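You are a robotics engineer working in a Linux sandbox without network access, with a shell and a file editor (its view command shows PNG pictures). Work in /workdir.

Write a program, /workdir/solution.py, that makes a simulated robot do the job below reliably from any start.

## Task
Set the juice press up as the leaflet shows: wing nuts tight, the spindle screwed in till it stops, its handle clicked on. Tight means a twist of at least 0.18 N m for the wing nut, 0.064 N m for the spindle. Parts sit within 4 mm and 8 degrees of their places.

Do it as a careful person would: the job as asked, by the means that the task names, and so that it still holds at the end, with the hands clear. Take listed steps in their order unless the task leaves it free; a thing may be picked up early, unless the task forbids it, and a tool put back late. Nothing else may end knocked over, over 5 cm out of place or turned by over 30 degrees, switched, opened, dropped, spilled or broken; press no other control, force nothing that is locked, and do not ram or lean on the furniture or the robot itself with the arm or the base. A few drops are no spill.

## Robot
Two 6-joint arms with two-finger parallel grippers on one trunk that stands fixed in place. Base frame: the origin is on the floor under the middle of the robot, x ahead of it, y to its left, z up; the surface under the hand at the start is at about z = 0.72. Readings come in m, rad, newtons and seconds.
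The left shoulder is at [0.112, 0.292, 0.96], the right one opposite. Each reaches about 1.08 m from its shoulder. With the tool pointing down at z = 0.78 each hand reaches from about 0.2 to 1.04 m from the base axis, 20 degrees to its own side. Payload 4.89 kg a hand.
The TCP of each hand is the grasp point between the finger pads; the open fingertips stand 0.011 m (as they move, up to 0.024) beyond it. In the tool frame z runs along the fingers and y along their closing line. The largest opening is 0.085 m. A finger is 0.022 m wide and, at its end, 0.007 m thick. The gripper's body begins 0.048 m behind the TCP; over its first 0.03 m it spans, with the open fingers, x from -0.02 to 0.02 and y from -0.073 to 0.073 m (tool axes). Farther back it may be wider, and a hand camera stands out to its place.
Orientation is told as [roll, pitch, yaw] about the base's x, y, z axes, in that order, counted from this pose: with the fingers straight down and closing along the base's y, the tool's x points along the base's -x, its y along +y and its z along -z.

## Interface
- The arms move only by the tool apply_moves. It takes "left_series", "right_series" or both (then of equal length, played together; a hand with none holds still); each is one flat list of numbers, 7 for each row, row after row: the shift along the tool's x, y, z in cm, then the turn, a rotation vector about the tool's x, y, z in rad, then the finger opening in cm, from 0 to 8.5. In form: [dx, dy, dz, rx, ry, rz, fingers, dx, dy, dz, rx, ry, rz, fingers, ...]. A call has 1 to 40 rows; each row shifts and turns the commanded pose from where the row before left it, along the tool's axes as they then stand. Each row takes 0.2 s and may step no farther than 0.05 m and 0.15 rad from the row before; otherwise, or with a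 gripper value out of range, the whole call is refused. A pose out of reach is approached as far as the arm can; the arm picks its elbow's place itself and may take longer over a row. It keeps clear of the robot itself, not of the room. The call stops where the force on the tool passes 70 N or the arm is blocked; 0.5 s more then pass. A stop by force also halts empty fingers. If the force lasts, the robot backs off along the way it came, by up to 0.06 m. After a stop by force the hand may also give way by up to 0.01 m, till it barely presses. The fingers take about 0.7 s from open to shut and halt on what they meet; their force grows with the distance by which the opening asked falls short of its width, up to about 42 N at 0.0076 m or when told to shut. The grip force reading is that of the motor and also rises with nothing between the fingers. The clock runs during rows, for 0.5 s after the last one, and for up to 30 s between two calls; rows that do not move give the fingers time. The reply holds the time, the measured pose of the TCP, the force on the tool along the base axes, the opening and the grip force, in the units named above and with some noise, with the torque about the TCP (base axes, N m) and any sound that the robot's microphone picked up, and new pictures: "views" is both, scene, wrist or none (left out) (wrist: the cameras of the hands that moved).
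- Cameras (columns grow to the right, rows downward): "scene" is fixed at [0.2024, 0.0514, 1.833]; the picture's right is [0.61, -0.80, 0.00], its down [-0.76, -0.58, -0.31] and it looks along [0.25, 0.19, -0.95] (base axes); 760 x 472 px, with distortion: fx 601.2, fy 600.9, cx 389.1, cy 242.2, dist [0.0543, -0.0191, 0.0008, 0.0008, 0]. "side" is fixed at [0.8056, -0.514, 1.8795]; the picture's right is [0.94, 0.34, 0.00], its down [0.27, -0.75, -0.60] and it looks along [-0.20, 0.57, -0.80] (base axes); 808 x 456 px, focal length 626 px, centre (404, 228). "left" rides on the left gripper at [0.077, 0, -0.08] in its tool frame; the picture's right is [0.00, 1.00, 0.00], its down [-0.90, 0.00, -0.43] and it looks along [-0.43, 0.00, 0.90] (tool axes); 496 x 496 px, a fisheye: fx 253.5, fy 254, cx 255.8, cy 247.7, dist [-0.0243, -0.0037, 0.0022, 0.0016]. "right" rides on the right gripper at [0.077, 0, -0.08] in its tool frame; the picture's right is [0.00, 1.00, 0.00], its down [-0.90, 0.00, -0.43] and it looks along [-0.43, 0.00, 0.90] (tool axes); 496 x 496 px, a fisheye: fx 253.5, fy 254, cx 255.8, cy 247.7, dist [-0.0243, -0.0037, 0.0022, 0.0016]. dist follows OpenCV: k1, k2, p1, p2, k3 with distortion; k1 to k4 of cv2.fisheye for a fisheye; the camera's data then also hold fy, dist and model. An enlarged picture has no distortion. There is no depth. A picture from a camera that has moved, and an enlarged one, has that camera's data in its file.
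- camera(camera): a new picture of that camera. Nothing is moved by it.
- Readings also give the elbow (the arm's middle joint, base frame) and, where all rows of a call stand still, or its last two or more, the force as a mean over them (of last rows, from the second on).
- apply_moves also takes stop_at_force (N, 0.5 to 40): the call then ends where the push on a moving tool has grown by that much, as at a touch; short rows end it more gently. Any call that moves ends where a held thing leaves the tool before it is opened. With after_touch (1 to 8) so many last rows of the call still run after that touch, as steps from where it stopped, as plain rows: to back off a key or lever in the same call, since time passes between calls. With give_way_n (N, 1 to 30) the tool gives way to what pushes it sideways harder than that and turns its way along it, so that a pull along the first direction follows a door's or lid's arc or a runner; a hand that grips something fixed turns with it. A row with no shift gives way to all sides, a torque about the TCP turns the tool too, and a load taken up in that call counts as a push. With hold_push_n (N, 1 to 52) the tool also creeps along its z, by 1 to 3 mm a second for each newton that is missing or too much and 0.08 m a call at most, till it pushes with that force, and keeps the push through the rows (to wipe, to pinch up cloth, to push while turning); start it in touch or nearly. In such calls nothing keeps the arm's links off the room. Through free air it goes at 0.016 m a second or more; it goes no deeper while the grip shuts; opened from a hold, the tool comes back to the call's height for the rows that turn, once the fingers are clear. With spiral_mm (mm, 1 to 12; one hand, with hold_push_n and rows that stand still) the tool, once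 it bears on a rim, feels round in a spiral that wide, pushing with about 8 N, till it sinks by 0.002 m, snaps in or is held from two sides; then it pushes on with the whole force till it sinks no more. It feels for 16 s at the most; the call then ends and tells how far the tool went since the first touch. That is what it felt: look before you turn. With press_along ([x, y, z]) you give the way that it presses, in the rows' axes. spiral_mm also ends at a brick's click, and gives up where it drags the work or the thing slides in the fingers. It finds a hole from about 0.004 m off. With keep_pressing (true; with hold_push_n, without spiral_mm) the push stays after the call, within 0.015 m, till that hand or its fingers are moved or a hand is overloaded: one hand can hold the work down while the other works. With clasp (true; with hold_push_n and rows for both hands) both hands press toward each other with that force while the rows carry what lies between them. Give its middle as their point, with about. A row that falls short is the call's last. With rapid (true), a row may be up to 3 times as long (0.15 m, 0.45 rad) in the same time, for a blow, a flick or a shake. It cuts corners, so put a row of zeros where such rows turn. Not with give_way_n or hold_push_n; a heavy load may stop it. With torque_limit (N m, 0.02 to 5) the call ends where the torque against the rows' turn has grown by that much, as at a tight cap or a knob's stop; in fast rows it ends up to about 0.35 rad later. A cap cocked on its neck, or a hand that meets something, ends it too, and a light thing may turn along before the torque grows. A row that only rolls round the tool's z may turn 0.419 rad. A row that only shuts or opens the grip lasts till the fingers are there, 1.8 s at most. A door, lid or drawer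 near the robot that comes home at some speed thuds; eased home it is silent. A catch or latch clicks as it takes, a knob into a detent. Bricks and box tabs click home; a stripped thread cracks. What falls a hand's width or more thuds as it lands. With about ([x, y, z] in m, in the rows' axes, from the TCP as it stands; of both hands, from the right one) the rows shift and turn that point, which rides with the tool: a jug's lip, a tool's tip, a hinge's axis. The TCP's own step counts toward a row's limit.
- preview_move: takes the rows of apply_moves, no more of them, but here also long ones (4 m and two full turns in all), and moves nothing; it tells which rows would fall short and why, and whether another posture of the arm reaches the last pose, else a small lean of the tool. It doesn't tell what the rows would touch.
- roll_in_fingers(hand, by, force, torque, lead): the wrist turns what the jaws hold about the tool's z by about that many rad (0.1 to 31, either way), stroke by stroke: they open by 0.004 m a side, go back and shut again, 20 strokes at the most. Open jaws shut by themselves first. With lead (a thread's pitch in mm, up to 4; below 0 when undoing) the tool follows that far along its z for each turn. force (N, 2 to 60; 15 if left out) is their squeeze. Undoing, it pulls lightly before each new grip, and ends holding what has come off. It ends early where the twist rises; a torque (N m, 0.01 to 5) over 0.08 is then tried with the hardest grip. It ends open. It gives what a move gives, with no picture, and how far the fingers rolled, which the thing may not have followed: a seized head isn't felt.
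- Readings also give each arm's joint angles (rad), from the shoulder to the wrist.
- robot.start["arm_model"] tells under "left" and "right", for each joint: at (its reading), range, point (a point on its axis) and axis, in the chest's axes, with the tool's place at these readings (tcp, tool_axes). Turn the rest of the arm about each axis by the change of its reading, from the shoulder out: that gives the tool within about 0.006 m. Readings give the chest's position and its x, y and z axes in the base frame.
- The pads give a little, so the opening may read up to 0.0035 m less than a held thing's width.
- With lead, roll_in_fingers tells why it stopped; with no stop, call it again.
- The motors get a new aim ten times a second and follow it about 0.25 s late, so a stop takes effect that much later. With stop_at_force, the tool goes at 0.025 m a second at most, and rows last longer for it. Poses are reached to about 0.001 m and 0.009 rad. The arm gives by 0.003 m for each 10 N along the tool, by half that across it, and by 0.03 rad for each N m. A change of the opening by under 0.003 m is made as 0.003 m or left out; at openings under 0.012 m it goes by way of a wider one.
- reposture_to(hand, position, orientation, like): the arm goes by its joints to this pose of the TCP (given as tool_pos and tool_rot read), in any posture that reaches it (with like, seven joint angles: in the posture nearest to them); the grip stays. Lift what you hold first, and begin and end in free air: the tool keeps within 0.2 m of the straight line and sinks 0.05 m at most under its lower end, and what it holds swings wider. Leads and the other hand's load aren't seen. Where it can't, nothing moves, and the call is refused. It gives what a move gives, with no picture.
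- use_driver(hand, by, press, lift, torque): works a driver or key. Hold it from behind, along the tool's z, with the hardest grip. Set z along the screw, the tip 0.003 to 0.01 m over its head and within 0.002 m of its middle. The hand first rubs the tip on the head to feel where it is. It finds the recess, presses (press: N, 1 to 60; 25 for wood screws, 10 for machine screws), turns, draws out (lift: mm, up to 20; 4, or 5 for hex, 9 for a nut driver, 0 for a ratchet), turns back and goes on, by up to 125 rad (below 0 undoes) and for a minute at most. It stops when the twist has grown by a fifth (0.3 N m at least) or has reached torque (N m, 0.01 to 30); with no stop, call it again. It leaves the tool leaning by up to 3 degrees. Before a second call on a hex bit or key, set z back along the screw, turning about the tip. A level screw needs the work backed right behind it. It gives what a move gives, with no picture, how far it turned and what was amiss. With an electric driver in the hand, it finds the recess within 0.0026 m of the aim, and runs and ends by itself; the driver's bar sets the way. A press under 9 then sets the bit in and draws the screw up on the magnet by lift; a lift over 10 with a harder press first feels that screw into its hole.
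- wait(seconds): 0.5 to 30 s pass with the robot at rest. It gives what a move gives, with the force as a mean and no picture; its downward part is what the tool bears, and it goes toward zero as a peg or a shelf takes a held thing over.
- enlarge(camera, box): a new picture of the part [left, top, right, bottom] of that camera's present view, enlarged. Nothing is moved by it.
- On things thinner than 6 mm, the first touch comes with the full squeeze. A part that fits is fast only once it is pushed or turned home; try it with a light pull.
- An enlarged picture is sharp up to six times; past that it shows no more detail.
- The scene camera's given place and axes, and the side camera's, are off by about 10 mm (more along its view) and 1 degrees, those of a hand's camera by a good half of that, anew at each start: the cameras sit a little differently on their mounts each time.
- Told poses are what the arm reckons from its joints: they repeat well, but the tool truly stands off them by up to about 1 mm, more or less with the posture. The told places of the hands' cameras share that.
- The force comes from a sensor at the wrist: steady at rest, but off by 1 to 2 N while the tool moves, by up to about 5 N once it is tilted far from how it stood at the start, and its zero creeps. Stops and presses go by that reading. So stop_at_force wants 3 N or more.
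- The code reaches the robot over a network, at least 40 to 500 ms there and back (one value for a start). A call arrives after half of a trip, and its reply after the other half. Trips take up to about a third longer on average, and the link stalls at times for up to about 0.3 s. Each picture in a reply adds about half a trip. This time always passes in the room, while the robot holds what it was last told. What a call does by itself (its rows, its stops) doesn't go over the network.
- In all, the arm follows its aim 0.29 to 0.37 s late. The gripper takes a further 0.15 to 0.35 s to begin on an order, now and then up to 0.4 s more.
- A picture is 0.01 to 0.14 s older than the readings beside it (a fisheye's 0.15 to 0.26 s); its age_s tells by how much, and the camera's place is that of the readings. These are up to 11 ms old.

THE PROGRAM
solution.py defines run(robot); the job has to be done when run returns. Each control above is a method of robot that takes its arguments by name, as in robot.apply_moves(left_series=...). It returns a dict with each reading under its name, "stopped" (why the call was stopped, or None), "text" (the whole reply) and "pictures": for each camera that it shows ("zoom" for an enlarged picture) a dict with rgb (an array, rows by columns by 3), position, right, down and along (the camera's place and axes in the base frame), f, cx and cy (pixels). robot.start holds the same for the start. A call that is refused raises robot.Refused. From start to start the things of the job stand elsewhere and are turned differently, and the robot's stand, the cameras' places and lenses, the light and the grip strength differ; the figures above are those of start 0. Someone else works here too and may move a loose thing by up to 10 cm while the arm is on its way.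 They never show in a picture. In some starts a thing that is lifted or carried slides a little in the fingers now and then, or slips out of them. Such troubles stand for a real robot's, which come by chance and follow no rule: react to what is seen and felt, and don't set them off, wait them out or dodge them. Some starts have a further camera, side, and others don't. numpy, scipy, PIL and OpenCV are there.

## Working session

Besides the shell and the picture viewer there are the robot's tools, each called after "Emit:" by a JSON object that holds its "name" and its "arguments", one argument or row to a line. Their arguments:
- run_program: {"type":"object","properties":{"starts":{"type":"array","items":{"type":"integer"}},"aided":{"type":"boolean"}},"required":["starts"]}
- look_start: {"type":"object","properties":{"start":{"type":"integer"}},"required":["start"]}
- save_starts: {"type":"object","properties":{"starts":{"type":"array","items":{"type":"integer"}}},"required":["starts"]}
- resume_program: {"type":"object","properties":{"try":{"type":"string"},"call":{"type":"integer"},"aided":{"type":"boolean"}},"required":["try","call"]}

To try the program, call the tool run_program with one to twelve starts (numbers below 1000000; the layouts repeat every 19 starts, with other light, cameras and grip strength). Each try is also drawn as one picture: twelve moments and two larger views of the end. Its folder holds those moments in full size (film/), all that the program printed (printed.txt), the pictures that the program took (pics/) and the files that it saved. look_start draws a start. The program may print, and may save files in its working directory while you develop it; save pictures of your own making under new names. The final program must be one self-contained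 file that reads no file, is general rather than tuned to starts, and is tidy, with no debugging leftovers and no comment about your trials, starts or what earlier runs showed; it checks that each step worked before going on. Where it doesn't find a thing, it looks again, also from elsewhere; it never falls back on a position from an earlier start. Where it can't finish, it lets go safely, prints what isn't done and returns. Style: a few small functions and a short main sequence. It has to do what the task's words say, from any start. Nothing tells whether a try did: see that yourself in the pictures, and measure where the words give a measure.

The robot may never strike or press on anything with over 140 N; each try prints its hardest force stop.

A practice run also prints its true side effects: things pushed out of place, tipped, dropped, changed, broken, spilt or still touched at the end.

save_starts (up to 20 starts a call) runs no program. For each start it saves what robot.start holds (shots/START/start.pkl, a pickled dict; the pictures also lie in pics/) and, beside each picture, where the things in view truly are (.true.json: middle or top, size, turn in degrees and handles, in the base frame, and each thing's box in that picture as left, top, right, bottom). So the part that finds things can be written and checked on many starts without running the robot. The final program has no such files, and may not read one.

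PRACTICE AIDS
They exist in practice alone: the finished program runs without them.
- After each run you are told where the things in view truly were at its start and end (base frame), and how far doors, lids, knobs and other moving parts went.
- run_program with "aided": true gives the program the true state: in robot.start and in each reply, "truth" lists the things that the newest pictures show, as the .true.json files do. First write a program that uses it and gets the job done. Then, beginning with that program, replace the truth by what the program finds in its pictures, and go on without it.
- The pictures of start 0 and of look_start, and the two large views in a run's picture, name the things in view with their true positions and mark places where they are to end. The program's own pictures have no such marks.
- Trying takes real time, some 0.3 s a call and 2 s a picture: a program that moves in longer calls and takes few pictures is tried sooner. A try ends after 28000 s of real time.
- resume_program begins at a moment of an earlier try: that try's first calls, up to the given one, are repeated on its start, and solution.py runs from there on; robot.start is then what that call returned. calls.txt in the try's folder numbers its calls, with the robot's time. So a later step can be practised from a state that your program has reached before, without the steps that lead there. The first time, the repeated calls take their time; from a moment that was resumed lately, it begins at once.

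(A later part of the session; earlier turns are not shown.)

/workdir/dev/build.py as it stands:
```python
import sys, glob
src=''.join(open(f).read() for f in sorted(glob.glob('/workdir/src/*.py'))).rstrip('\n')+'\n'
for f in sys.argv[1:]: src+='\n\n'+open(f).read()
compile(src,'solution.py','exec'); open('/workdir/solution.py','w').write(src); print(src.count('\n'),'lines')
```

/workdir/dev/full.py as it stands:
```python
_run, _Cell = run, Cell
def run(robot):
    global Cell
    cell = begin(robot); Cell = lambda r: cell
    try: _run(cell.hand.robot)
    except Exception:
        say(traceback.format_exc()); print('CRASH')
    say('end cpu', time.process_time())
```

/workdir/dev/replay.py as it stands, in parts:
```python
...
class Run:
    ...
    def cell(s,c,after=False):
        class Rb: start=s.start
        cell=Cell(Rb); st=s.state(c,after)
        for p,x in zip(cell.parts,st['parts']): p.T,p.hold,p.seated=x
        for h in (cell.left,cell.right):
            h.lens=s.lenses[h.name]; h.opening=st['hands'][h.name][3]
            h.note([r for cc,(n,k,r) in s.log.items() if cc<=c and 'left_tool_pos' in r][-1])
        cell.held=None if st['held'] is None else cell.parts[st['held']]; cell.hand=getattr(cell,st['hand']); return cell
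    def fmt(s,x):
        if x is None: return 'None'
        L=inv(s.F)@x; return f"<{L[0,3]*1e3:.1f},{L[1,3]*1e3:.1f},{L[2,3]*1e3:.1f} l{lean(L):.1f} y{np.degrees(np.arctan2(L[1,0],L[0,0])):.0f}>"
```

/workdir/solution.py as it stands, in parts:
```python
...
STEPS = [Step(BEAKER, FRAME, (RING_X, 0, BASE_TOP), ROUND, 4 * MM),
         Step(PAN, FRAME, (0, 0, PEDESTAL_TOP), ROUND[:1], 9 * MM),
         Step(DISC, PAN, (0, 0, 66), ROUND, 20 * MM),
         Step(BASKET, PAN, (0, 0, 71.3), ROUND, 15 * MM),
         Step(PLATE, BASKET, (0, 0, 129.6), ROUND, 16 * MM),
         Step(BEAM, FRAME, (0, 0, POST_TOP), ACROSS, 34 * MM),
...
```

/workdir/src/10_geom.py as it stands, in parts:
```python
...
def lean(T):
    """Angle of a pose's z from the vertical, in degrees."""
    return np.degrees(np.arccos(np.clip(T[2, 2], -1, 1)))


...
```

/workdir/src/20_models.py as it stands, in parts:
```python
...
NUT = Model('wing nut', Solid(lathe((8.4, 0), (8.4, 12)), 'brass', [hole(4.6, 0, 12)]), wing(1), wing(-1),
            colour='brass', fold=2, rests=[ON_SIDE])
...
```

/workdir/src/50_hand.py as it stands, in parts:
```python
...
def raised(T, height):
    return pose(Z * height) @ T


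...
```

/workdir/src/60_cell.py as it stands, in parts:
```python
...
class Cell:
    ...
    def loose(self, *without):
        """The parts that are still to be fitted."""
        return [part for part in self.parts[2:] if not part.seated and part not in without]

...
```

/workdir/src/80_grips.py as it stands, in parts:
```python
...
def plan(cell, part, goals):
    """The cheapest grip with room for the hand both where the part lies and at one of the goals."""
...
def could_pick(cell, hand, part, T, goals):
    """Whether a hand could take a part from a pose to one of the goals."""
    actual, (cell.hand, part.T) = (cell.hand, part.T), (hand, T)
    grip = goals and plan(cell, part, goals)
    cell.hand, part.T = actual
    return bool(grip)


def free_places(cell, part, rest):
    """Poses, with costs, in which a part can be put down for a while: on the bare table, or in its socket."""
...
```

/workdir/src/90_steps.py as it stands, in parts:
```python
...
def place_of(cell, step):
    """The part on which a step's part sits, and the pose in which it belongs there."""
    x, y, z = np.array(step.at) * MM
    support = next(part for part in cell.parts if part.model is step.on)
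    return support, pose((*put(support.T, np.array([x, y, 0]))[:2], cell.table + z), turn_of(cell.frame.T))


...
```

```bash
cd /workdir && cat src/70_survey.py src/80_grips.py
```

```text
# ---------------------------------------------------------------- finding the press and its parts

def freedom(across, up, tilt, yaw):
    """How far a pose may be off, from mm and degrees."""
    return np.r_[np.array([across, across, up]) * MM, np.radians([tilt, tilt, yaw])]


def best(fits):
    return max(fits, key=lambda found: found[1], default=(None, 0))


def park(cell, hand):
    """Takes a hand out of the other's way."""
    y = -0.48 if hand is cell.right else cell.frame.T[1, 3] + 0.1
    home = pose((0.4, y, 1.2)) @ DOWN
    if hand.move(*(cell.route(home) if hand is cell.hand else [home])):
        raise Trouble(f'the {hand.name} arm could not be moved aside')


def work_with(cell, hand):
    """Changes hands; a camera that is used for the first time is calibrated on the frame."""
    if hand is not cell.hand:
        park(cell, cell.hand)
        cell.hand = hand
    if not hand.lens.error[:3, 3].any():
        calibrate(cell, scan(cell, FRAME_VIEWS), freedom(0.3, 0.3, 0, 0.1))


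def find_frame(cell):
    """Looks over the table, from several places if need be, for the press frame."""
    hand = cell.hand
    for x, y, yaw in ((0.45, 0.22, 0), (0.55, 0.1, 20), (0.45, 0.0, -20), (0.65, 0.25, 0)):
        hand.move(pose((x, y, 1.16)) @ gaze(yaw, 15))
        ahead = np.array([x + 0.2, y, 0.72])
        for T in candidates(FRAME, np.eye(4), [hand.look(ahead, 1)], ahead, 0.35, [ahead[2]]):
            view, base = hand.look(put(T, FRAME.middle), 0.24), pose(FRAME.solids[0].middle)
            T, score = best(fit(FRAME, T @ base @ spin(Z, turn) @ inv(base), [view], freedom(25, 10, 1, 8),
                                np.array([20, 12, 8, 5, 3, 2, 1]) * MM) for turn in range(0, 360, 90))
            if score > 0.3:
                cell.frame.T = level(T)
                return view
    raise Trouble('the press frame was not found')


# Point in the frame, radius and distance (mm), then the yaw and slant of the gaze (degrees).
WIDE_VIEWS = [((-20, 0, 90), 190, 370, -80, 30), ((-200, 180, 0), 240, 460, 0, 5),
              ((-20, 0, 90), 170, 330, 0, 48), ((-200, -190, 0), 240, 460, 0, 5),
              ((0, -230, 0), 240, 460, 45, 5), ((-20, 0, 90), 200, 450, 90, 35),
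              ((-20, 0, 90), 190, 330, 155, 5), ((20, 190, 0), 240, 460, 70, 10)]
FRAME_VIEWS = [((-20, 0, 90), 170, 330, 10, 45), ((-40, -120, 40), 240, 420, 40, 25),
               ((-20, 0, 90), 170, 330, 90, 45), ((-20, -60, 60), 220, 360, 140, 25)]


def scan(cell, views=WIDE_VIEWS):
    return [cell.view(put(cell.frame.T, np.array(at) * MM), radius * MM, distance * MM, gaze(yaw, slant))
            for at, radius, distance, yaw, slant in views]


def calibrate(cell, views, slack):
    """Finds the camera's error on its mount from the frame and the open pads; returns the frame's pose."""
    hand, others = cell.hand, cell.things(cell.frame)[1:]
    pads = [hand.look(put(hand.T, np.array([0, y, -0.008])), 0.04) for y in (-0.046, 0.046)]
    pads[0].cover = pads[1].cover = []
    T = fit(FRAME, cell.frame.T, views, slack, narrowing(10, 1), others, freedom(8, 8, 1, 1))[0]
    merit = fit(OPEN_PADS, pads[0].tool, pads, np.zeros(6), narrowing(5, 0.25), (), freedom(4, 4, 0, 0))[1]
    T, score = fit(FRAME, T, views, slack, narrowing(3), others, freedom(0, 0, 0.5, 0.5))
    if min(score, merit) < 0.3:
        hand.lens.error = np.eye(4)
        raise Trouble(f'the {hand.name} camera could not be calibrated')
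    return T


def survey(cell):
    """Finds the frame, calibrates the left camera on it, and notes where the parts lie."""
    park(cell, cell.right)
    views = [find_frame(cell), *scan(cell)]
    cell.frame.T = calibrate(cell, views, freedom(15, 10, 0, 3))
    take_stock(cell, views[1:], cell.parts[1:])


def take_stock(cell, views, parts):
    """Notes where parts lie on the table; what the wide views leave in doubt is looked at closely."""
    for part in parts:
        part.T, score = spot(cell, part, views, put(cell.frame.T, -0.11 * X), 0.38)
        if score < 0.38:
            verified(cell, part, part.T)


OTHER_TURNS = {BOARD: [(0, 0, 180)], BEAM: [(25, 0, 0), (-25, 0, 0), (0, 10, 0), (0, -10, 0)],
               NUT: [(30, 0, 0), (-30, 0, 0), (0, 0, 30), (0, 0, -30), (0, 25, 0), (0, -25, 0)]}


def narrowing(first, last=0.5):
    """Search widths from first down to last mm."""
    return np.geomspace(first, last, int(np.log(first / last) / 0.45) + 2) * MM


def refit(model, T, views, others):
    """Fits a part that lies near a pose, from other heights and turns too while the fit is poor."""
    views = [view for view in views if view.shows(view.project(put(T, model.middle)), -30)]
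    slack, fits = np.clip(model.radius / MM / 5, 4, 10), []
    starts = [(0, (0, 0, 0)), *[(0, turn) for turn in OTHER_TURNS.get(model, ())], (8, (0, 0, 0)), (-8, (0, 0, 0))]
    for rise, turn in starts if views else ():
        back = np.mean([unit(view.eye - T[:3, 3]) for view in views], axis=0)
        at = nudge(model, T, np.r_[back * rise * MM, T[:3, :3] @ np.radians(turn)])
        at, score = fit(model, at, views, freedom(slack, slack, 10, 10), narrowing(slack, 2), others)
        if model is PAN and score > 0.3 and len(views) > 1:
            at = best(fit(SPOUT, at @ spin(Z, a), views, freedom(0, 0, 0, 4), [2 * MM], [(PAN, at @ spin(Z, a)), *others])
                      for a in range(0, 360, 6))[0]
        at, score = fit(model, at, views, freedom(3, 3, 5, 5), narrowing(1.3), others)
        taken = any(other is model and np.linalg.norm(put(at, model.middle) - put(there, model.middle)) < model.radius / 2
                    for other, there in others)
        fits.append((at, 0 if taken else score))
        if not 0.15 < best(fits)[1] < 0.58:
            break
    return best(fits)


def steadied(cell, part, T, score, views):
    """A fitted pose, stood level on the table or the board if the views allow that."""
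    floor = min(cell.table, cell.table + 8 * MM, key=lambda z: abs(T[2, 3] - z))
    if lean(T) > 7 or abs(T[2, 3] - floor) > 4 * MM:
        return T, score
    top = pose(2 * part.model.middle)
    flat = level(T @ top) @ inv(top)
    flat, merit = fit(part.model, raised(flat, floor - flat[2, 3]), views, freedom(3, 0.5, 0, 3), narrowing(1.3), cell.things(part)[1:])
    return (flat, score) if merit > 0.8 * score else (T, score)


def spot(cell, part, views, middle, half, heights=(0, 8, 17)):
    """The best place for a part in an area of the views, at some heights (mm) over the table; its score."""
    model, others = part.model, cell.things(part)[1:]
    floors, room = cell.table + np.array(heights) * MM, functools.partial(BENCH.distance, cell.frame.T)
    T, score = best(refit(model, T, views, others) for rest in model.rests
                    for T in candidates(model, rest, views, middle, half, floors, others, room))
    return steadied(cell, part, T, score, views) if score > 0.2 else (None, 0)


def recheck(cell, part, views, least=0.45):
    """Refits a part near where it was; False if the newest view does not show it there."""
    others, height = cell.things(part)[1:], (put(part.T, part.model.corners)[:, 2].min() - cell.table) / MM
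    T, score = refit(part.model, part.T, views, others)
    if score < 0.58:
        T, score = best([(T, score), spot(cell, part, views, part.middle, 0.015, height + np.array([-8, 0, 8]))])
    if score < least or fit(part.model, T, views[-1:], freedom(0.3, 0.3, 0.3, 0.3), [0.7 * MM], others)[1] < least:
        return False
    part.T = steadied(cell, part, T, score, views)[0]
    return True


def close_looks(cell, part):
    """Two close views of a part, from different sides."""
    heading = np.degrees(np.arctan2(-cell.hand.T[0, 1], cell.hand.T[1, 1]))
    views = []
    for slant in (0, 32):
        views.append(cell.view(part.middle, part.model.radius + 0.05, 0.27 + part.model.radius / 2,
                               gaze(heading, slant), part, views))
    return views


def verified(cell, part, T):
    """Close views of a part if it does lie near a pose; else None, and its pose is forgotten."""
    part.T = T
    if T is not None:
        views = close_looks(cell, part)
        if recheck(cell, part, views):
            return views
    part.T = None


def wide_looks(cell, last):
    """Areas to search, as (views, middle, half the width): round a last pose, the table, then it bit by bit."""
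    def area(middle):
        return [cell.view(middle, 0.19, 0.4, gaze(yaw, slant)) for yaw, slant in ((0, 0), (40, 25))], middle, 0.15

    if last is not None:
        yield area(np.r_[last[:2, 3], cell.table])
    yield scan(cell), put(cell.frame.T, -0.11 * X), 0.38
    for x, y in itertools.product((-0.3, -0.07, 0.16), (-0.25, 0, 0.25)):
        yield area(put(cell.frame.T, np.array([x, y, 0])))


def search(cell, part, last):
    """Looks for a part on the table and on the press, first where it was last; returns close views of it."""
    top = max([cell.table + 0.075, *[p.T[2, 3] + 2 * p.model.middle[2] for p in cell.parts if p.seated]])
    on_press = np.arange(BASE_TOP, (top - cell.table) / MM + 10, 12.5)
    for views, middle, half in wide_looks(cell, last):
        finds = [spot(cell, part, views, middle, half)]
        if np.linalg.norm((middle - cell.frame.middle)[:2]) < 0.2:
            finds.append(spot(cell, part, views, cell.frame.middle, 0.11, on_press))
        for T, _ in sorted(finds, key=lambda found: -found[1]):
            if close := verified(cell, part, T):
                return close
    raise Trouble(f'the {part.model.name} was not found')


def find(cell, part):
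    """Brings the poses of a part and of its neighbours up to date; returns close views of it."""
    last = part.T
    views = verified(cell, part, last) or search(cell, part, last)
    for other in cell.loose(part):
        if other.T is not None and all(view.shows(view.project(other.middle), 20) for view in views):
            recheck(cell, other, views)
    return views


# ---------------------------------------------------------------- choosing grips

HOVER, LIFT, LET_GO = 0.06, 0.02, 6
Grip = collections.namedtuple('Grip', 'T width opening cost')
ROUND, HALVES = [spin(Z, a) for a in range(0, 360, 15)], [np.eye(4), spin(Z, 180)]
ACROSS, TILTS = [spin(Z, 90), spin(Z, -90)], (0, 12, -12, 24, -24, 35, -35, 45, -45)


def grips(frames, width, bites, tilts=TILTS, shifts=(0,), spare=14, cost=0):
    """Grips that close along the y of some frames in a part; the tips go a bite (mm) past them."""
    return [Grip(frame @ DOWN @ spin(Y, tilt) @ pose(np.array([shift, 0, bite - fingertip(width)]) * MM),
                 width, width + spare, cost + 0.5 * rank + abs(shift) / 12)
            for frame in frames for tilt in tilts for shift in shifts for rank, bite in enumerate(bites)]


def around(turns, x=0, y=0, z=0):
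    """Frames at a point (mm), turned about the part's axis, and turned round if it is off that axis."""
    return [turn @ pose(np.array([x, y, z]) * MM) @ half for turn in turns for half in (HALVES if x or y else HALVES[:1])]


def wing_grips(slope, width, cost):
    frames = [half @ pose((0, 0, (14 - slope / 20) * MM)) @ spin(Y, slope) @ turn for half in HALVES for turn in ACROSS]
    tilts = [side * tilt for tilt in (0, 15, 30, *range(45, 140, 9), 150, 180) for side in (1, -1)]
    return grips(frames[:4 if slope else 2], width, (6.5, 4.5, 3), tilts, (0, 3, -3, 6, -6), 10, cost)


def end_grips(length, bites):
    frames = [pose((0, 0, length / 2 * MM)) @ spin(X, a) @ half for a in (90, -90) for half in HALVES]
    return grips(frames, length, bites, TILTS, (0, 4, -4), 10, 4)


GRIPS = {
    BEAKER: grips(around(ROUND, z=28), 44, (10, 5)),
    PAN: grips(around(ROUND, y=52.6, z=16), 4, (9, 4), spare=16),
    DISC: grips(around(ROUND, z=5), 60, (3.2, 0.5), spare=12),
    BASKET: grips(around(ROUND, y=42.8, z=68), 4, (7, 3), spare=16),
    PLATE: grips(around(ROUND, z=21), 24, (10, 5, 2), (*TILTS, 52, -52)),
    BEAM: [grip for x in (0, 15, 30, 45) for grip in grips(around(HALVES, x=x, z=8), 28, (5, 2, -1), cost=x / 15)]
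          + grips(around(ROUND, z=22), 26, (4.5, 2.5), spare=10, cost=2),
    WASHER: grips(around(ROUND, z=1.6), 24, (3.4, 0.7), TILTS[:7], (0, 5, -5, 8, -8), 12),
    NUT: wing_grips(0, 37.6, 0) + wing_grips(29, 34.4, 4) + end_grips(21, (6.5, 4.5)) + end_grips(12, (-3, -4.5)),
    SPINDLE: grips(around(ROUND, z=93), 28, (9, 5), (*TILTS, 6, -6, 55, -55, 70, -70, 90, -90)),
    HANDLE: [grip for a in (0, 20, -20) for grip in grips(around([h @ spin(Z, a) for h in HALVES], z=9), 26, (7, 4, 1), cost=abs(a) / 10)],
}


def way_in(T):
    """The most upright direction in the plane of the pads."""
    return unit(Z - T[2, 1] * T[:3, 1])


def backed(T, distance):
    return pose(way_in(T) * distance) @ T


def awkwardness(T, arm, roll):
    """A cost for bringing the arm, from a roll of its wrist, to a tool pose; inf if it cannot work there."""
    if lean(T @ DOWN) > 80 or not arm.reachable(T) or not arm.reachable(backed(T, HOVER)):
        return np.inf
    return ((lean(T @ DOWN) / 30) ** 2 + 30 * max(arm.overreach(T) + 0.02, 0)
            + max(abs(arm.roll(T)) - 2.4, 0) + abs(arm.roll(T) - roll) / 5)


def tightness(T, cell, part, shut, opening, least=0.6 * MM):
    """A cost for how hemmed in the hand is on its way to a tool pose; inf if it does not fit."""
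    cost = 0
    for distance, gap in ((0, shut), (4 * MM, opening), (20 * MM, opening), (40 * MM, opening), (HOVER, opening)):
        room = cell.room(backed(T, distance), gap, part)
        if room.min() < least:
            return np.inf
        cost += (np.clip(1 - room / (7 * MM), 0, 1) ** 2).sum() * (distance > 0)
    return cost


def best_goal(cell, part, grip, goals, limit, known, least=0.6 * MM):
    """The cost and the pose of the goal at which a part in this grip is set down best."""
    def once(function, T, *more):
        key = function, (T.round(4) + 0).tobytes()
        if key not in known:
            known[key] = function(T, *more)
        return known[key]

    offers = [(cost + 0.6 * once(awkwardness, goal @ grip.T, cell.hand, 0), goal) for cost, goal in goals]
    return cheapest(offers, lambda goal, _: (
        once(tightness, goal @ grip.T, cell, part, grip.width, grip.width + LET_GO, least), goal), limit)


def lift_for(cell, part):
    """How far a part has to rise to come off a post or out of a socket."""
    things = cell.things(part)
    return next((h for h in LIFT * np.arange(1, 3, 0.5) if gaps(part.model, raised(part.T, h), things).min() > 4 * MM), LIFT)


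def plan(cell, part, goals):
    """The cheapest grip with room for the hand both where the part lies and at one of the goals."""
    def surcharge(grip, limit):
        T = part.T @ grip.T
        cost = tightness(T, cell, part, grip.width, grip.opening)
        if cost >= limit or gaps(jaws(round(grip.opening)), T, [(part.model, part.T)]).min() < MM:
            return np.inf, None
        rest, goal = best_goal(cell, part, grip, goals, limit - cost, known)
        if (goal is None or cell.way_out(backed(T, HOVER), grip.opening, []) is None
                or cell.way_out(raised(T, lift), grip.width, [(part, inv(grip.T))]) is None):
            return np.inf, None
        return cost + rest, grip

    if min(gaps(part.model, raised(part.T, h * MM), cell.things(part)).min() for h in (7, 14, 20)) < -2.5 * MM:
        return None
    roll, lift, known = cell.hand.roll(cell.hand.aim), lift_for(cell, part), {}
    return cheapest([(grip.cost + awkwardness(part.T @ grip.T, cell.hand, roll)
                      + sum(np.sum(grip.T[:3, :3] * T[:3, :3]) > 2.8 for T in part.tried), grip)
                     for grip in GRIPS[part.model] if lean(goals[0][1] @ grip.T @ DOWN) < 80], surcharge)[1]


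def could_pick(cell, hand, part, T, goals):
    """Whether a hand could take a part from a pose to one of the goals."""
    actual, (cell.hand, part.T) = (cell.hand, part.T), (hand, T)
    grip = goals and plan(cell, part, goals)
    cell.hand, part.T = actual
    return bool(grip)


def free_places(cell, part, rest):
    """Poses, with costs, in which a part can be put down for a while: on the bare table, or in its socket."""
    model, F = part.model, cell.frame.T
    if model is SPINDLE and lean(rest) == 0:
        return [(0, cell.board.T @ pose(SOCKET) @ turn) for turn in ROUND if cell.board.T is not None]
    spots = put(F, np.array([(x, y, 0.004) for x in np.arange(-0.37, 0.1, 0.02) for y in np.arange(-0.32, 0.3, 0.02)]))
    room = np.min([(Model('', *m.solids[1:]) if m is BENCH else m).distance(T, spots) for m, T in cell.things(part)], axis=0)
    room = np.minimum(room, spots[:, 0] - F[0, 3] + 0.43) - model.radius
    cost = (2 * np.linalg.norm(spots - part.middle, axis=1) + 5 * np.maximum(spots[:, 0] - F[0, 3] + 0.2, 0)
            + 20 * np.maximum(0.08 - room, 0) + np.where(room < 0.015, np.inf, 0))
    places = []
    while len(places) < 48 and np.isfinite(cost.min()):
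        x, y, _ = spots[cost.argmin()]
        if cell.room(pose((x, y, cell.table + 0.06)) @ DOWN, 60, part).min() > 0 and cell.left.overreach(pose((x, y, cell.table)) @ DOWN) < -0.1:
            places += [(cost.min(), pose((x, y, 0)) @ resting(model, turn @ rest, cell.table + MM)) for turn in ROUND[::2]]
        cost[np.linalg.norm(spots[:, :2] - (x, y), axis=1) < 0.07] = np.inf
    return places
```

```bash
cd /workdir && cat src/85_handle.py src/87_fasten.py src/90_steps.py
```

```text
# ---------------------------------------------------------------- picking up and setting down

def check_hold(cell, point, radius):
    """Pictures a spot and refits the held part in that picture; returns the view."""
    hand, part = cell.hand, cell.held
    view, others = hand.look(point, radius), cell.things()[1:]
    T, score = fit(part.model, hand.T @ part.hold, [view], freedom(1, 0.3, 2, 2), narrowing(1.5), others)
    if score < 0.55:
        T, score = best([(T, score + 0.1), refit(part.model, hand.T @ part.hold, [view], others)])
    if score < 0.35 or hand.gap < 1.5 or part.model.distance(T, put(hand.T, np.array([0.012 * Z]))) > 0.02:
        cell.held, part.T = None, raised(hand.T @ part.hold, cell.table - (hand.T @ part.hold)[2, 3])
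        raise Trouble(f'the {part.model.name} is not in the hand')
    part.T, part.hold = T, inv(hand.T) @ T
    return view


def slid(part, hold):
    """How far the held part has moved in the fingers since it was held so."""
    points = np.array([0 * Z, 2 * part.model.middle]) if part.model.fold == 0 else part.model.skin
    return np.linalg.norm(put(part.hold, points) - put(hold, points), axis=1).max()


def approach(cell, part, goals, views):
    """Brings the open hand over a part, as seen from there; returns the grip, or None if there is none."""
    hand = cell.hand
    for _ in range(4):
        grip = plan(cell, part, goals)
        if not grip:
            return None
        if apart(hand.T, backed(part.T @ grip.T, HOVER))[0] > 3 * MM or abs(hand.gap - grip.opening) > 2:
            hand.opening = grip.opening
            cell.travel(backed(part.T @ grip.T, HOVER))
        planned, views = part.T, [*views[:2], hand.look(part.middle, part.model.radius + 0.012)]
        if not recheck(cell, part, views):
            part.tried.append(grip.T)
            views = find(cell, part)
        elif (apart(planned, part.T)[0] < 4 * MM and apart(planned, part.T)[1] < 0.12
              and tightness(part.T @ grip.T, cell, part, grip.width, grip.opening, -0.2 * MM) < np.inf):
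            return grip
    raise Trouble(f'the {part.model.name} could not be approached')


def close_on(cell, part, grip):
    """Goes down from hovering, and shuts the fingers on a part."""
    hand, T = cell.hand, part.T @ grip.T
    hand.move(backed(T, HOVER), rest=0)
    for _ in range(2):
        hand.move(T, step=3.5 * MM, stop_at_force=6)
    if apart(hand.T, T)[0] > 2.5 * MM:
        raise Trouble(f'the fingers met something beside the {part.model.name}')
    if part.model is WASHER and cell.room(raised(T, -1.5 * MM), grip.width, part).min() < 0:
        hand.move(raised(T, -4 * MM), step=0.5 * MM, stop_at_force=3)
        hand.move(raised(hand.aim, 0.8 * MM))
    view = hand.look(part.middle, part.model.radius + 0.012)
    if fit(part.model, part.T, [view], freedom(0.7, 0.5, 1, 2), narrowing(1.2, 0.7), cell.things(part)[1:])[1] < 0.35:
        raise Trouble(f'the {part.model.name} is no longer there')
    hand.fingers(grip.width - 10)
    if not max(grip.width - 5, 1.5) < hand.gap < grip.width + 4:
        raise Trouble(f'the fingers missed the {part.model.name}')
    cell.held, part.hold = part, inv(hand.T) @ part.T


def pick(cell, part, goals, views):
    """Picks a part up so that it can be set down at one of the goals; False if there is no way to."""
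    hand, grip = cell.hand, approach(cell, part, goals, views)
    if not grip:
        return False
    part.tried.append(grip.T)
    close_on(cell, part, grip)
    start, hold = hand.aim, part.hold
    if hand.move(raised(start, lift_for(cell, part)), step=4 * MM, stop_at_force=20):
        raise Trouble(f'the {part.model.name} did not come free')
    check_hold(cell, put(hand.T @ hold, part.model.middle), part.model.radius + 0.012)
    if slid(part, hold) > 5 * MM:
        hand.move(start, step=2.5 * MM, stop_at_force=4)
        release(cell)
        raise Trouble(f'the {part.model.name} slid in the fingers')
    return True


def carry(cell, goals, height, support=None):
    """Takes the held part to a height over the best goal; returns that goal as seen from there."""
    hand, part = cell.hand, cell.held
    for _ in range(3):
        held = Grip(inv(part.hold), hand.gap + 1, None, 0)
        goal = best_goal(cell, part, held, [(cost, raised(T, 2 * MM)) for cost, T in goals], np.inf, {}, -1.5 * MM)[1]
        if goal is None:
            raise Trouble(f'there is no room to set the {part.model.name} down')
        goal = raised(goal, -2 * MM)
        cell.travel(raised(goal, height) @ held.T)
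        view = check_hold(cell, put(raised(goal, height / 2), part.model.middle), part.model.radius + height / 2 + 0.02)
        if apart(part.hold, inv(held.T))[0] < 3 * MM and apart(part.hold, inv(held.T))[1] < 0.07:
            break
    if support:
        others = [*cell.things(support)[1:], (part.model, part.T)]
        T, score = fit(support.model, support.T, [view], freedom(1, 0.1, 0, 0), narrowing(1.5), others)
        if score > 0.3:
            goal = T @ inv(support.T) @ goal
    return goal


def lower(cell, goal, entry):
    """Lowers the held part to a goal, feeling for the way in if it lands on a rim."""
    hand, part = cell.hand, cell.held

    def short():
        return (hand.T @ part.hold - goal)[2, 3]

    if not hand.move(raised(goal, entry + 6 * MM) @ inv(part.hold), step=5 * MM, stop_at_force=8):
        hand.move(raised(goal, -0.5 * MM) @ inv(part.hold), step=2.5 * MM, stop_at_force=8)
    if np.clip(entry / 2, 2 * MM, 3 * MM) < short() < entry + 3 * MM:
        hand.play([hand.aim] * 3, hold_push_n=8, spiral_mm=4, press_along=(-hand.T[2, :3]).tolist())
        hand.move(raised(hand.T, -short()), step=2.5 * MM, stop_at_force=8)
    if short() > 3.5 * MM:
        raise Trouble(f'the {part.model.name} did not go down into its place')


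def withdraw(cell):
    if cell.hand.move(backed(cell.hand.aim, HOVER), step=5 * MM, stop_at_force=8):
        raise Trouble('the hand did not come clear')


def release(cell):
    """Opens the fingers and lifts the hand off the part."""
    hand, part = cell.hand, cell.held
    part.T, cell.held = hand.T @ part.hold, None
    hand.fingers(hand.gap + LET_GO + 2)
    withdraw(cell)


def put_down(cell, places):
    entry = SOCKET_DEPTH if cell.held.model is SPINDLE else 0
    lower(cell, carry(cell, places, entry + LIFT), entry)
    release(cell)


def back_off(cell):
    """Lifts the hand after a mishap; it keeps what it still holds."""
    hand, part = cell.hand, cell.held
    if not part:
        hand.fingers(max(hand.opening, hand.gap + LET_GO))
    hand.move(backed(hand.aim, 0.04), step=5 * MM, stop_at_force=15)
    if part:
        check_hold(cell, put(hand.T @ part.hold, part.model.middle), part.model.radius + 0.02)


def let_go(cell):
    """Puts down what the hand holds, in a free place."""
    if cell.held:
        put_down(cell, [place for rest in cell.held.model.rests for place in free_places(cell, cell.held, rest)])
# ---------------------------------------------------------------- seating, screwing and clicking on

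ROLL_END = 2.88
Thread = collections.namedtuple('Thread', 'grips twist')
THREADS = {NUT: Thread(grips(around(HALVES, z=19), 4, (4,), (0,), spare=44), 0.36),
           SPINDLE: Thread(grips(around(ROUND, z=93), 28, (7,), (0,), spare=12), 0.2)}
HUB_GRIPS = grips(around(HALVES, z=9), 26, (5,), (0,))


def upright_at(place, T):
    """A place, turned about the vertical as a pose is."""
    return pose(place[:3, 3], turn_of(level(T)))


def regrip(cell, part, grips):
    """Rolls the open hand back as far as it goes, and shuts it on a part that stands on its thread."""
    hand = cell.hand
    grip = min((g for g in grips if hand.roll(part.T @ g.T) > -ROLL_END), key=lambda g: hand.roll(part.T @ g.T))
    T, hand.opening = part.T @ grip.T, grip.opening
    if apart(hand.aim, T)[0] > 8 * MM or lean(hand.aim @ DOWN) > 3:
        cell.travel(raised(T, 0.03))
    else:
        hand.twirl(hand.roll(T) - hand.roll(hand.aim), 0.4)
        hand.settle()
    if hand.move(T, step=3.5 * MM, stop_at_force=6):
        raise Trouble(f'the fingers met something beside the {part.model.name}')
    zero = hand.twist
    hand.fingers(grip.width - 10)
    if not max(grip.width - 5, 1.5) < hand.gap < grip.width + 4:
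        raise Trouble(f'the fingers missed the {part.model.name}')
    return zero


def tighten(hand, twist):
    """Turns on in small steps; True once the wrist keeps reading a twist."""
    for _ in range(16):
        if hand.roll(hand.aim) > ROLL_END:
            break
        hand.twirl(0.03, 0.1)
        for _ in range(3 if hand.twist >= twist else 0):
            hand.play([hand.aim])
            if hand.twist >= 0.9 * twist:
                return True
    return False


def follow(cell, part):
    """Refits the height and the turn of a part on its thread."""
    view = cell.hand.look(part.middle, part.model.radius + 0.008)
    T, score = fit(part.model, part.T, [view], freedom(0.4, 1.5, 0.5, 8), narrowing(2.5), cell.things(part)[1:])
    if score > 0.3:
        part.T = upright_at(raised(part.T, (T - part.T)[2, 3]), T)
    return score > 0.3


def screw(cell, part, place):
    """Turns a part that stands on its thread home, stroke by stroke, and tightens it."""
    hand, thread = cell.hand, THREADS[part.model]
    for stroke in range(24):
        zero, before = regrip(cell, part, thread.grips), hand.T
        speed = 0.32 if stroke and (part.T - place)[2, 3] > 4 * MM else 0.16
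        stopped = hand.twirl(ROLL_END - hand.roll(before), speed, hold_push_n=4, torque_limit=0.5 * thread.twist)
        tight = stopped and tighten(hand, zero + thread.twist)
        if tight and (part.T - place + hand.T - before)[2, 3] > 3.5 * MM:
            hand.twirl(-ROLL_END - hand.roll(hand.aim), 0.16)
            tight = False
        part.T = raised(part.T @ pose(turn=Z * (hand.roll(before) - hand.roll(hand.T))), (hand.T - before)[2, 3])
        hand.fingers(thread.grips[0].opening)
        follow(cell, part)
        if tight:
            return withdraw(cell)
    raise Trouble(f'the {part.model.name} does not get tight')


def withstands_pull(cell, part):
    """Tries whether a part is fast, with a light pull."""
    hand = cell.hand
    regrip(cell, part, HUB_GRIPS)
    start = hand.aim
    fast = hand.move(raised(start, 4 * MM), step=0.5 * MM, stop_at_force=4)
    hand.move(start, step=MM, stop_at_force=10)
    hand.fingers(HUB_GRIPS[0].opening)
    withdraw(cell)
    return bool(fast)


def click_on(cell, part, place):
    """Presses the handle home with the shut fingertips."""
    hand, top = cell.hand, pose(2 * part.model.middle + fingertip(0) * MM * Z)
    T = min((part.T @ top @ turn @ DOWN for turn in ROUND), key=lambda T: apart(T, hand.aim)[1])
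    cell.travel(raised(T, 0.02))
    hand.fingers(0)
    hand.move(raised(T, -0.022), step=1.2 * MM, stop_at_force=32)
    clicked = any(sound in hand.reply.get('heard', '') for sound in ('snap', 'click'))
    withdraw(cell)
    if not (clicked or withstands_pull(cell, part)):
        raise Trouble('the handle did not click on')
# ---------------------------------------------------------------- the steps of the leaflet

def put_aside(cell, part, goals=()):
    """Moves a part with either hand to a free place, from which it can go on to its goals; False if neither can."""
    for rest in sorted(part.model.rests, key=lambda rest: abs(lean(rest) - lean(part.T))):
        places = free_places(cell, part, rest)
        for hand in (cell.left, cell.right):
            if could_pick(cell, hand, part, part.T, places):
                places = [(cost, T) for cost, T in places if not goals or could_pick(cell, cell.left, part, T, goals)]
                work_with(cell, hand)
                if places and pick(cell, part, places, find(cell, part)):
                    put_down(cell, places)
                    return True
    return False


def make_way(cell, part, goals):
    """Moves a part, or else what hems it in, so that it can be taken to its goals."""
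    others = [p for p in cell.loose(part) if p.T is not None and (p.model is not SPINDLE or lean(p.T) > 45)]
    near = sorted((min(gaps(p.model, p.T, [(part.model, raised(part.T, 5 * MM))]))
                   + np.linalg.norm(p.middle - part.middle) - p.model.radius, i) for i, p in enumerate(others))
    if not (put_aside(cell, part, goals) or any(put_aside(cell, others[i]) for gap, i in near if gap < 0.12)):
        raise Trouble(f'the {part.model.name} cannot be reached')


# A part ends at a place (mm) on the axis of another, in one of some turns. It enters a guide of some
# depth on the way there, and is let go a rise above the place, to drop or to be fastened from there.
Step = collections.namedtuple('Step', 'model on at turns entry rise fasten', defaults=[0, None])
STEPS = [Step(BEAKER, FRAME, (RING_X, 0, BASE_TOP), ROUND, 4 * MM),
         Step(PAN, FRAME, (0, 0, PEDESTAL_TOP), ROUND[:1], 9 * MM),
         Step(DISC, PAN, (0, 0, 66), ROUND, 20 * MM),
         Step(BASKET, PAN, (0, 0, 71.3), ROUND, 15 * MM),
         Step(PLATE, BASKET, (0, 0, 129.6), ROUND, 16 * MM),
         Step(BEAM, FRAME, (0, 0, POST_TOP), ACROSS, 34 * MM),
         *[Step(WASHER, FRAME, (0, y, 211.8), ROUND, 15 * MM, 3.5 * MM) for y in (POST_Y, -POST_Y)],
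         *[Step(NUT, FRAME, (0, y, 214.8), ROUND, 8 * MM, 7 * MM, screw) for y in (POST_Y, -POST_Y)],
         Step(SPINDLE, BEAM, (0, 0, 162.5), ROUND, 51 * MM, 9 * MM, screw),
         Step(HANDLE, SPINDLE, (0, 0, 264.3), ACROSS, 10 * MM, 2.2 * MM, click_on)]


def place_of(cell, step):
    """The part on which a step's part sits, and the pose in which it belongs there."""
    x, y, z = np.array(step.at) * MM
    support = next(part for part in cell.parts if part.model is step.on)
    return support, pose((*put(support.T, np.array([x, y, 0]))[:2], cell.table + z), turn_of(cell.frame.T))


def in_place(T, place, step):
    x, y, z = (T - place)[:3, 3]
    return (np.hypot(x, y) < 2.8 * MM and -3 * MM < z < step.rise + 3 * MM and lean(T) < 6.5
            and min(apart(level(T), place @ turn)[1] for turn in step.turns) < 0.14)


def fetch(cell, part, place, step, goals):
    """Picks a step's part up, clearing the way if need be; False if it stands in its place already."""
    for _ in range(5):
        work_with(cell, cell.left)
        views = find(cell, part)
        if in_place(part.T, place, step):
            return False
        if pick(cell, part, goals, views):
            return True
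        make_way(cell, part, goals)
    raise Trouble(f'the {part.model.name} cannot be picked up')


def confirm(cell, part, place, step):
    """Checks by eye that a part that was let go sits in its place."""
    view = cell.hand.look(part.middle, part.model.radius + 0.012)
    part.T, score = fit(part.model, part.T, [view], freedom(1, 1.5, 1, 3), narrowing(2.5), cell.things(part)[1:])
    if score < 0.45 or not in_place(part.T, place, step):
        find(cell, part)
    if not in_place(part.T, place, step):
        raise Trouble(f'the {part.model.name} does not sit in its place')


def fit_on(cell, part, step):
    """One attempt at a step, from wherever its part is."""
    support, place = place_of(cell, step)
    goals = [(0, raised(place, step.rise) @ turn) for turn in step.turns]
    if cell.held or fetch(cell, part, place, step, goals):
        lower(cell, carry(cell, goals, step.entry + 14 * MM, support), step.entry)
        release(cell)
        confirm(cell, part, place, step)
    if step.fasten:
        part.T = upright_at(raised(place, (part.T - place)[2, 3]), part.T)
        step.fasten(cell, part, place)
        confirm(cell, part, place, step._replace(rise=0))
    part.T, part.seated = upright_at(pose((*part.T[:2, 3], place[2, 3])), part.T), True


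def do(cell, step):
    """Does a step of the leaflet, with new attempts after mishaps."""
    part = min((p for p in cell.loose() if p.model is step.model), key=lambda p: p.T is None)
    for attempt in range(9):
        try:
            if attempt:
                back_off(cell)
            if attempt % 2 == 0 or cell.held is not part:
                let_go(cell)
            if attempt in (4, 7) and not cell.held:
                take_stock(cell, scan(cell), [cell.board, *cell.loose(part)])
            return fit_on(cell, part, step)
        except (Trouble, cell.hand.robot.Refused) as trouble:
            print(f'{part.model.name}, attempt {attempt + 1}: {trouble}')
    raise Trouble(f'the {part.model.name} could not be fitted')


def clear_hands(cell):
    """Lets go of whatever is held and takes the working hand away."""
    try:
        let_go(cell)
        if cell.frame.T is not None:
            park(cell, cell.hand)
    except Trouble as trouble:
        print(f'The hand is not clear: {trouble}.')


def run(robot):
    cell, undone = Cell(robot), list(STEPS)
    try:
        survey(cell)
        while undone:
            do(cell, undone[0])
            del undone[0]
        print('The juice press is set up.')
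    except (Trouble, robot.Refused) as trouble:
        print(f'Stopped: {trouble}. Not fitted:', ', '.join(step.model.name for step in undone))
    clear_hands(cell)
```

```bash
cd /workdir && export OMP_NUM_THREADS=1 OPENBLAS_NUM_THREADS=1 && python dev/build.py dev/hooks.py dev/full.py && (python -m pyflakes solution.py 2>&1 | head -20); cat dev/replay.py; cat dev/sum.sh dev/n.sh; nproc; ls tries 2>/dev/null | tail -5; ls
```

```text
1666 lines
python3.13: No module named pyflakes
import sys,pickle,time,json,glob; sys.path.insert(0,'/workdir/dev')
from view import *
g=load(); globals().update({k:v for k,v in g.items() if not k.startswith('__')})
np.set_printoptions(precision=2,suppress=True,linewidth=200)
def stream(p):
    with open(p,'rb') as f:
        while True:
            try: yield pickle.load(f)
            except EOFError: return
class Run:
    def __init__(s,d):
        s.d=d=(glob.glob(f'/workdir/runs/{d}')+glob.glob(f'/workdir/runs/{d}*'))[0]; s.log={c:(n,k,r) for c,n,k,r in stream(d+'/log.pkl')}; s.rec=list(stream(d+'/rec.pkl'))
        s.start=dict(s.log[0][2]); s.start['pictures']={c:s.dec(p) for c,p in s.start['pictures'].items()}
        s.looks={c:k for c,t,k in s.rec if t=='look'}
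        if 'state' in s.rec[-1][2] or any('state' in k for k in s.looks.values()):
            st=[k['state'] for c,t,k in s.rec if 'state' in k][-1]; s.F=st['parts'][0][0]; s.lenses={}
            for n,h in st['hands'].items():
                s.start['pictures'].setdefault(n,dict(h[4],rgb=np.full((496,496,3),128,np.uint8)))
                s.lenses[n]=L=Lens(s.start['pictures'][n]); L.error,L.table=h[:2]; L.error=L.error if h[2] is None else MOUNT@L.error@inv(MOUNT)
            s.lens=s.lenses['left']; return
        s.lens=Lens(s.start['pictures']['left']); s.lenses={'left':s.lens}
        for c,t,k in s.rec:
            if t=='survey': s.F=k['F']; s.lens.error=k['error']
            if t=='truth': s.truth=k['truth']
    def dec(s,p): return dict(p,rgb=cv2.imdecode(p['rgb'],1))
    def view(s,c):
        k=s.looks[c]; p=s.dec(list(s.log[c][2]['pictures'].values())[0]); v=View(p,s.lenses[k.get('side','left')],k['gap']); v.call=c; return v
    def survey(s):
        e=[c for c,t,k in s.rec if t=='survey'][0]; return [s.view(c) for c in s.looks if c<=e][1:]
    def get(s,tag): return [(c,k) for c,t,k in s.rec if t==tag]
    def state(s,c,after=False):
        r=[k['state'] for cc,t,k in s.rec if cc<=c and 'state' in k and (after or cc<c or t=='look' or c not in s.looks)]; return r[-1]
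    def cell(s,c,after=False):
        class Rb: start=s.start
        cell=Cell(Rb); st=s.state(c,after)
        for p,x in zip(cell.parts,st['parts']): p.T,p.hold,p.seated=x
        for h in (cell.left,cell.right):
            h.lens=s.lenses[h.name]; h.opening=st['hands'][h.name][3]
            h.note([r for cc,(n,k,r) in s.log.items() if cc<=c and 'left_tool_pos' in r][-1])
        cell.held=None if st['held'] is None else cell.parts[st['held']]; cell.hand=getattr(cell,st['hand']); return cell
    def fmt(s,x):
        if x is None: return 'None'
        L=inv(s.F)@x; return f"<{L[0,3]*1e3:.1f},{L[1,3]*1e3:.1f},{L[2,3]*1e3:.1f} l{lean(L):.1f} y{np.degrees(np.arctan2(L[1,0],L[0,0])):.0f}>"
#!/bin/bash
# usage: sum.sh RUNNUMBER : troubles and odd things per start
for d in /workdir/runs/$1_start*; do echo "== $(basename $d) $(grep -c 'do DONE' $d/notes.txt) done, $(tail -1 $d/notes.txt)"; 
grep -h "TROUBLE\|missing \['\|search \|put_aside\|heard: [^s]\|spiral\|withstands\|Traceback\|tighten False" $d/notes.txt | sed -E "s/stopped in row ([0-9]+) \((left|right) hand\): /row \1: /; s/; the commanded pose [a-z' ,]*//; s/apply_moves //; s/'//g; s/, /,/g; s/ +/ /g; s/ F \[.*//" | cut -c1-${W:-130} | head -${2:-12}; done
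#!/bin/bash
# usage: n.sh run [from-pattern] [lines]
sed -n "/${2:-.}/,\$p" /workdir/runs/$1/notes.txt | grep -v '^ \|^Trace\|^$' | sed -E "s/stopped in row ([0-9]+) \((left|right) hand\): /row \1: /; s/the force on the tool changed by as much as was asked/FORCE/; s/; the commanded pose [a-z' ,]*//; s/apply_moves //; s/'//g; s/, /,/g" | cut -c1-${W:-190} | head -${3:-200}
1
all_truth.txt
dev
pics
runs
shots
solution.py
src
start0
```

```bash
cd /workdir && export OMP_NUM_THREADS=1 OPENBLAS_NUM_THREADS=1 && cat > dev/lint.py <<'E'
import ast,builtins,sys,symtable
src=open('/workdir/solution.py').read(); t=ast.parse(src)
top=symtable.symtable(src,'s','exec'); G={s.get_name() for s in top.get_symbols() if s.is_assigned() or s.is_imported() or s.is_namespace()}
used=set()
def walk(tb):
    for s in tb.get_symbols():
        if s.is_global() and s.is_referenced():
            used.add(s.get_name())
            if s.get_name() not in G and not hasattr(builtins,s.get_name()): print('undefined',s.get_name(),'in',tb.get_name())
        if tb.get_type()=='function' and s.is_local() and not s.is_referenced() and not s.is_free() and s.get_name() not in ('_','self') and not any(s.get_name() in [x.get_name() for x in c.get_symbols()] for c in tb.get_children()): print('unused',s.get_name(),'in',tb.get_name())
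    for c in tb.get_children(): walk(c)
walk(top)
print('unused globals',sorted(G-used-{s.get_name() for s in top.get_symbols() if s.is_referenced()}))
print('long lines',[i+1 for i,l in enumerate(src.splitlines()) if len(l)>120])
E
python dev/build.py && python dev/lint.py; W=140 dev/n.sh 019_start22 . 400 | grep -n "put_aside\|TROUBLE" | head
```

```text
1560 lines
unused rim in lathe
unused .0 in genexpr
unused .0 in genexpr
unused .0 in genexpr
unused side in wing
unused ys in easel
unused inner in pad
unused outer in pad
unused .0 in genexpr
unused .0 in genexpr
unused others in fit
unused reach in fit
unused at in fit
unused .0 in genexpr
unused colour in free_pixels
unused known in candidates
unused first in leg
unused last in leg
unused .0 in genexpr
unused without in loose
unused without in things
unused .0 in genexpr
unused .0 in genexpr
unused .0 in genexpr
unused .0 in genexpr
unused .0 in genexpr
unused eye in hidden
unused points in hidden
unused .0 in genexpr
unused .0 in genexpr
unused cell in scan
unused .0 in genexpr
unused .0 in genexpr
unused .0 in genexpr
unused .0 in genexpr
unused width in grips
unused bites in grips
unused tilts in grips
unused shifts in grips
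unused spare in grips
unused cost in grips
unused x in around
unused y in around
unused z in around
unused .0 in genexpr
unused roll in plan
unused .0 in genexpr
unused .0 in genexpr
unused .0 in genexpr
unused place in click_on
unused .0 in genexpr
unused .0 in genexpr
unused goals in put_aside
unused .0 in genexpr
unused .0 in genexpr
unused .0 in genexpr
unused .0 in genexpr
unused .0 in genexpr
unused .0 in genexpr
unused globals ['STUD_TOP', 'pad', 'run']
long lines [302, 706, 817, 945, 948, 963, 1061, 1086, 1134, 1172, 1179, 1180]
95:[259 604s]   put_aside True wing nut <60.6,199.6,9.2 l89.9 y-90>
106:[282 654s]   put_aside True wing nut <50.8,210.8,8.7 l90.0 y-0>
117:[305 704s]   put_aside True wing nut <41.3,195.4,8.8 l89.9 y120>
128:[328 749s]   put_aside True wing nut <39.1,200.6,8.9 l90.3 y90>
139:[351 796s]   put_aside True wing nut <41.2,194.4,9.0 l89.8 y120>
140:[351 796s]   fit_on TROUBLE the wing nut cannot be picked up
151:[376 845s]   put_aside True wing nut <41.2,195.1,9.1 l90.1 y120>
213:[524 1187s]   put_aside True wing nut <-241.0,-275.4,8.5 l89.9 y-60>
```

```bash
cd /workdir && export OMP_NUM_THREADS=1 OPENBLAS_NUM_THREADS=1 && W=140 dev/n.sh 019_start22 . 400 | sed -n 80,96p; cat > /tmp/a.py <<'E'
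exec(open('/workdir/dev/replay.py').read())
R=Run('019_start22'); cell=R.cell(238,True)
step=STEPS[8]
for part in cell.loose():
    if part.model is NUT:
        support,place=place_of(cell,step); goals=[(0,raised(place,step.rise)@t) for t in step.turns]
        t=time.time(); print(R.fmt(part.T), plan(cell,part,goals) is not None, round(time.time()-t,1))
        for rest in part.model.rests:
            t=time.time(); places=free_places(cell,part,rest); print(' rest',lean(rest),len(places),round(time.time()-t,1),[R.fmt(p[1]) for p in places[::12]])
            for hand in (cell.left,cell.right):
                t=time.time(); ok=could_pick(cell,hand,part,part.T,places); print('  ',hand.name,ok,round(time.time()-t,1))
            t=time.time(); good=[p for p in places if could_pick(cell,cell.left,part,p[1],goals)]; print('  good',len(good),round(time.time()-t,1))
E
python /tmp/a.py
```

```text
[231 540s]   carry <0.1,-78.2,215.3 l0.0 y-90> 0.509 lean 0
[233 547s]   lower <0.4,-78.7,215.2 l0.2 y-90> gap 23.6 F [-1.1,0.6,-0.5]
[235 552s]   release gap 32.4 F [-1.3,0.6,-0.7]
[236 552s]   confirm washer <-0.1,-78.6,212.5 l0.2 y-90> 0.728
[236 552s] do DONE washer
[240 559s]   find wing nut <132.8,-49.6,7.8 l91.3 y-93> 0.717
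[240 559s]   approach None <132.8,-49.6,7.8 l91.3 y-93> 0.717 lean 26
[244 567s]    find wing nut <132.7,-49.8,8.0 l91.0 y-93> 0.719
[246 573s]    approach Grip(w37.6 c0.8 tilt108) <132.7,-49.7,8.1 l90.9 y-94> 0.696 lean 17
[251 585s]    close_on gap 38.0 F [0.3,0.0,0.1] off [0.6,-0.3,-1.0]
[253 587s]    hold <132.8,-49.9,28.6 l90.1 y-94> moved [-0.4,-0.2,-0.1] [-0.0,0.8,0.2] 0.681 gap 38.0 F [-0.1,-0.1,-0.7]
[255 593s]     hold <60.1,199.9,28.9 l89.9 y-90> moved [0.6,-0.1,0.2] [-0.1,0.1,-0.1] 0.679 gap 38.0 F [0.0,-0.2,-0.5]
[255 593s]    carry <60.4,200.0,9.5 l90.0 y-90> 0.679 lean 17
[257 598s]    lower <60.6,199.6,9.2 l89.9 y-90> gap 38.0 F [0.1,0.2,-0.4]
[259 604s]    release gap 46.4 F [-0.3,-0.3,-0.6]
[259 604s]   put_aside True wing nut <60.6,199.6,9.2 l89.9 y-90>
[263 610s]   find wing nut <60.7,201.0,9.0 l90.4 y-90> 0.771
<132.9,-49.7,8.1 l92.5 y-93> False 0.3
 rest 0.0 48 0.0 ['<-230.0,100.0,1.0 l0.0 y-0>', '<-210.0,200.0,1.0 l0.0 y-0>', '<-270.0,-200.0,1.0 l0.0 y-0>', '<-270.0,160.0,1.0 l0.0 y-0>']
   left False 0.2
   right False 0.2
  good 48 17.7
 rest 90.0 48 0.0 ['<-230.0,110.4,9.5 l90.0 y-0>', '<-210.0,210.4,9.5 l90.0 y-0>', '<-270.0,-189.6,9.5 l90.0 y-0>', '<-270.0,170.4,9.5 l90.0 y-0>']
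   left True 0.7
   right False 1.0
  good 39 57.4
<197.2,-271.1,7.6 l90.4 y22> False 0.1
 rest 0.0 48 0.0 ['<-270.0,-280.0,1.0 l0.0 y-0>', '<-270.0,-200.0,1.0 l0.0 y-0>', '<-330.0,-320.0,1.0 l0.0 y-0>', '<-330.0,-240.0,1.0 l0.0 y-0>']
   left False 0.1
   right False 0.4
  good 48 18.0
 rest 90.0 48 0.0 ['<-270.0,-269.6,9.5 l90.0 y-0>', '<-270.0,-189.6,9.5 l90.0 y-0>', '<-330.0,-309.6,9.5 l90.0 y-0>', '<-330.0,-229.6,9.5 l90.0 y-0>']
   left True 0.7
   right True 0.4
  good 48 51.1
```

```bash
cd /workdir && python dev/build.py dev/hooks.py dev/full.py
```

```text
1666 lines
```

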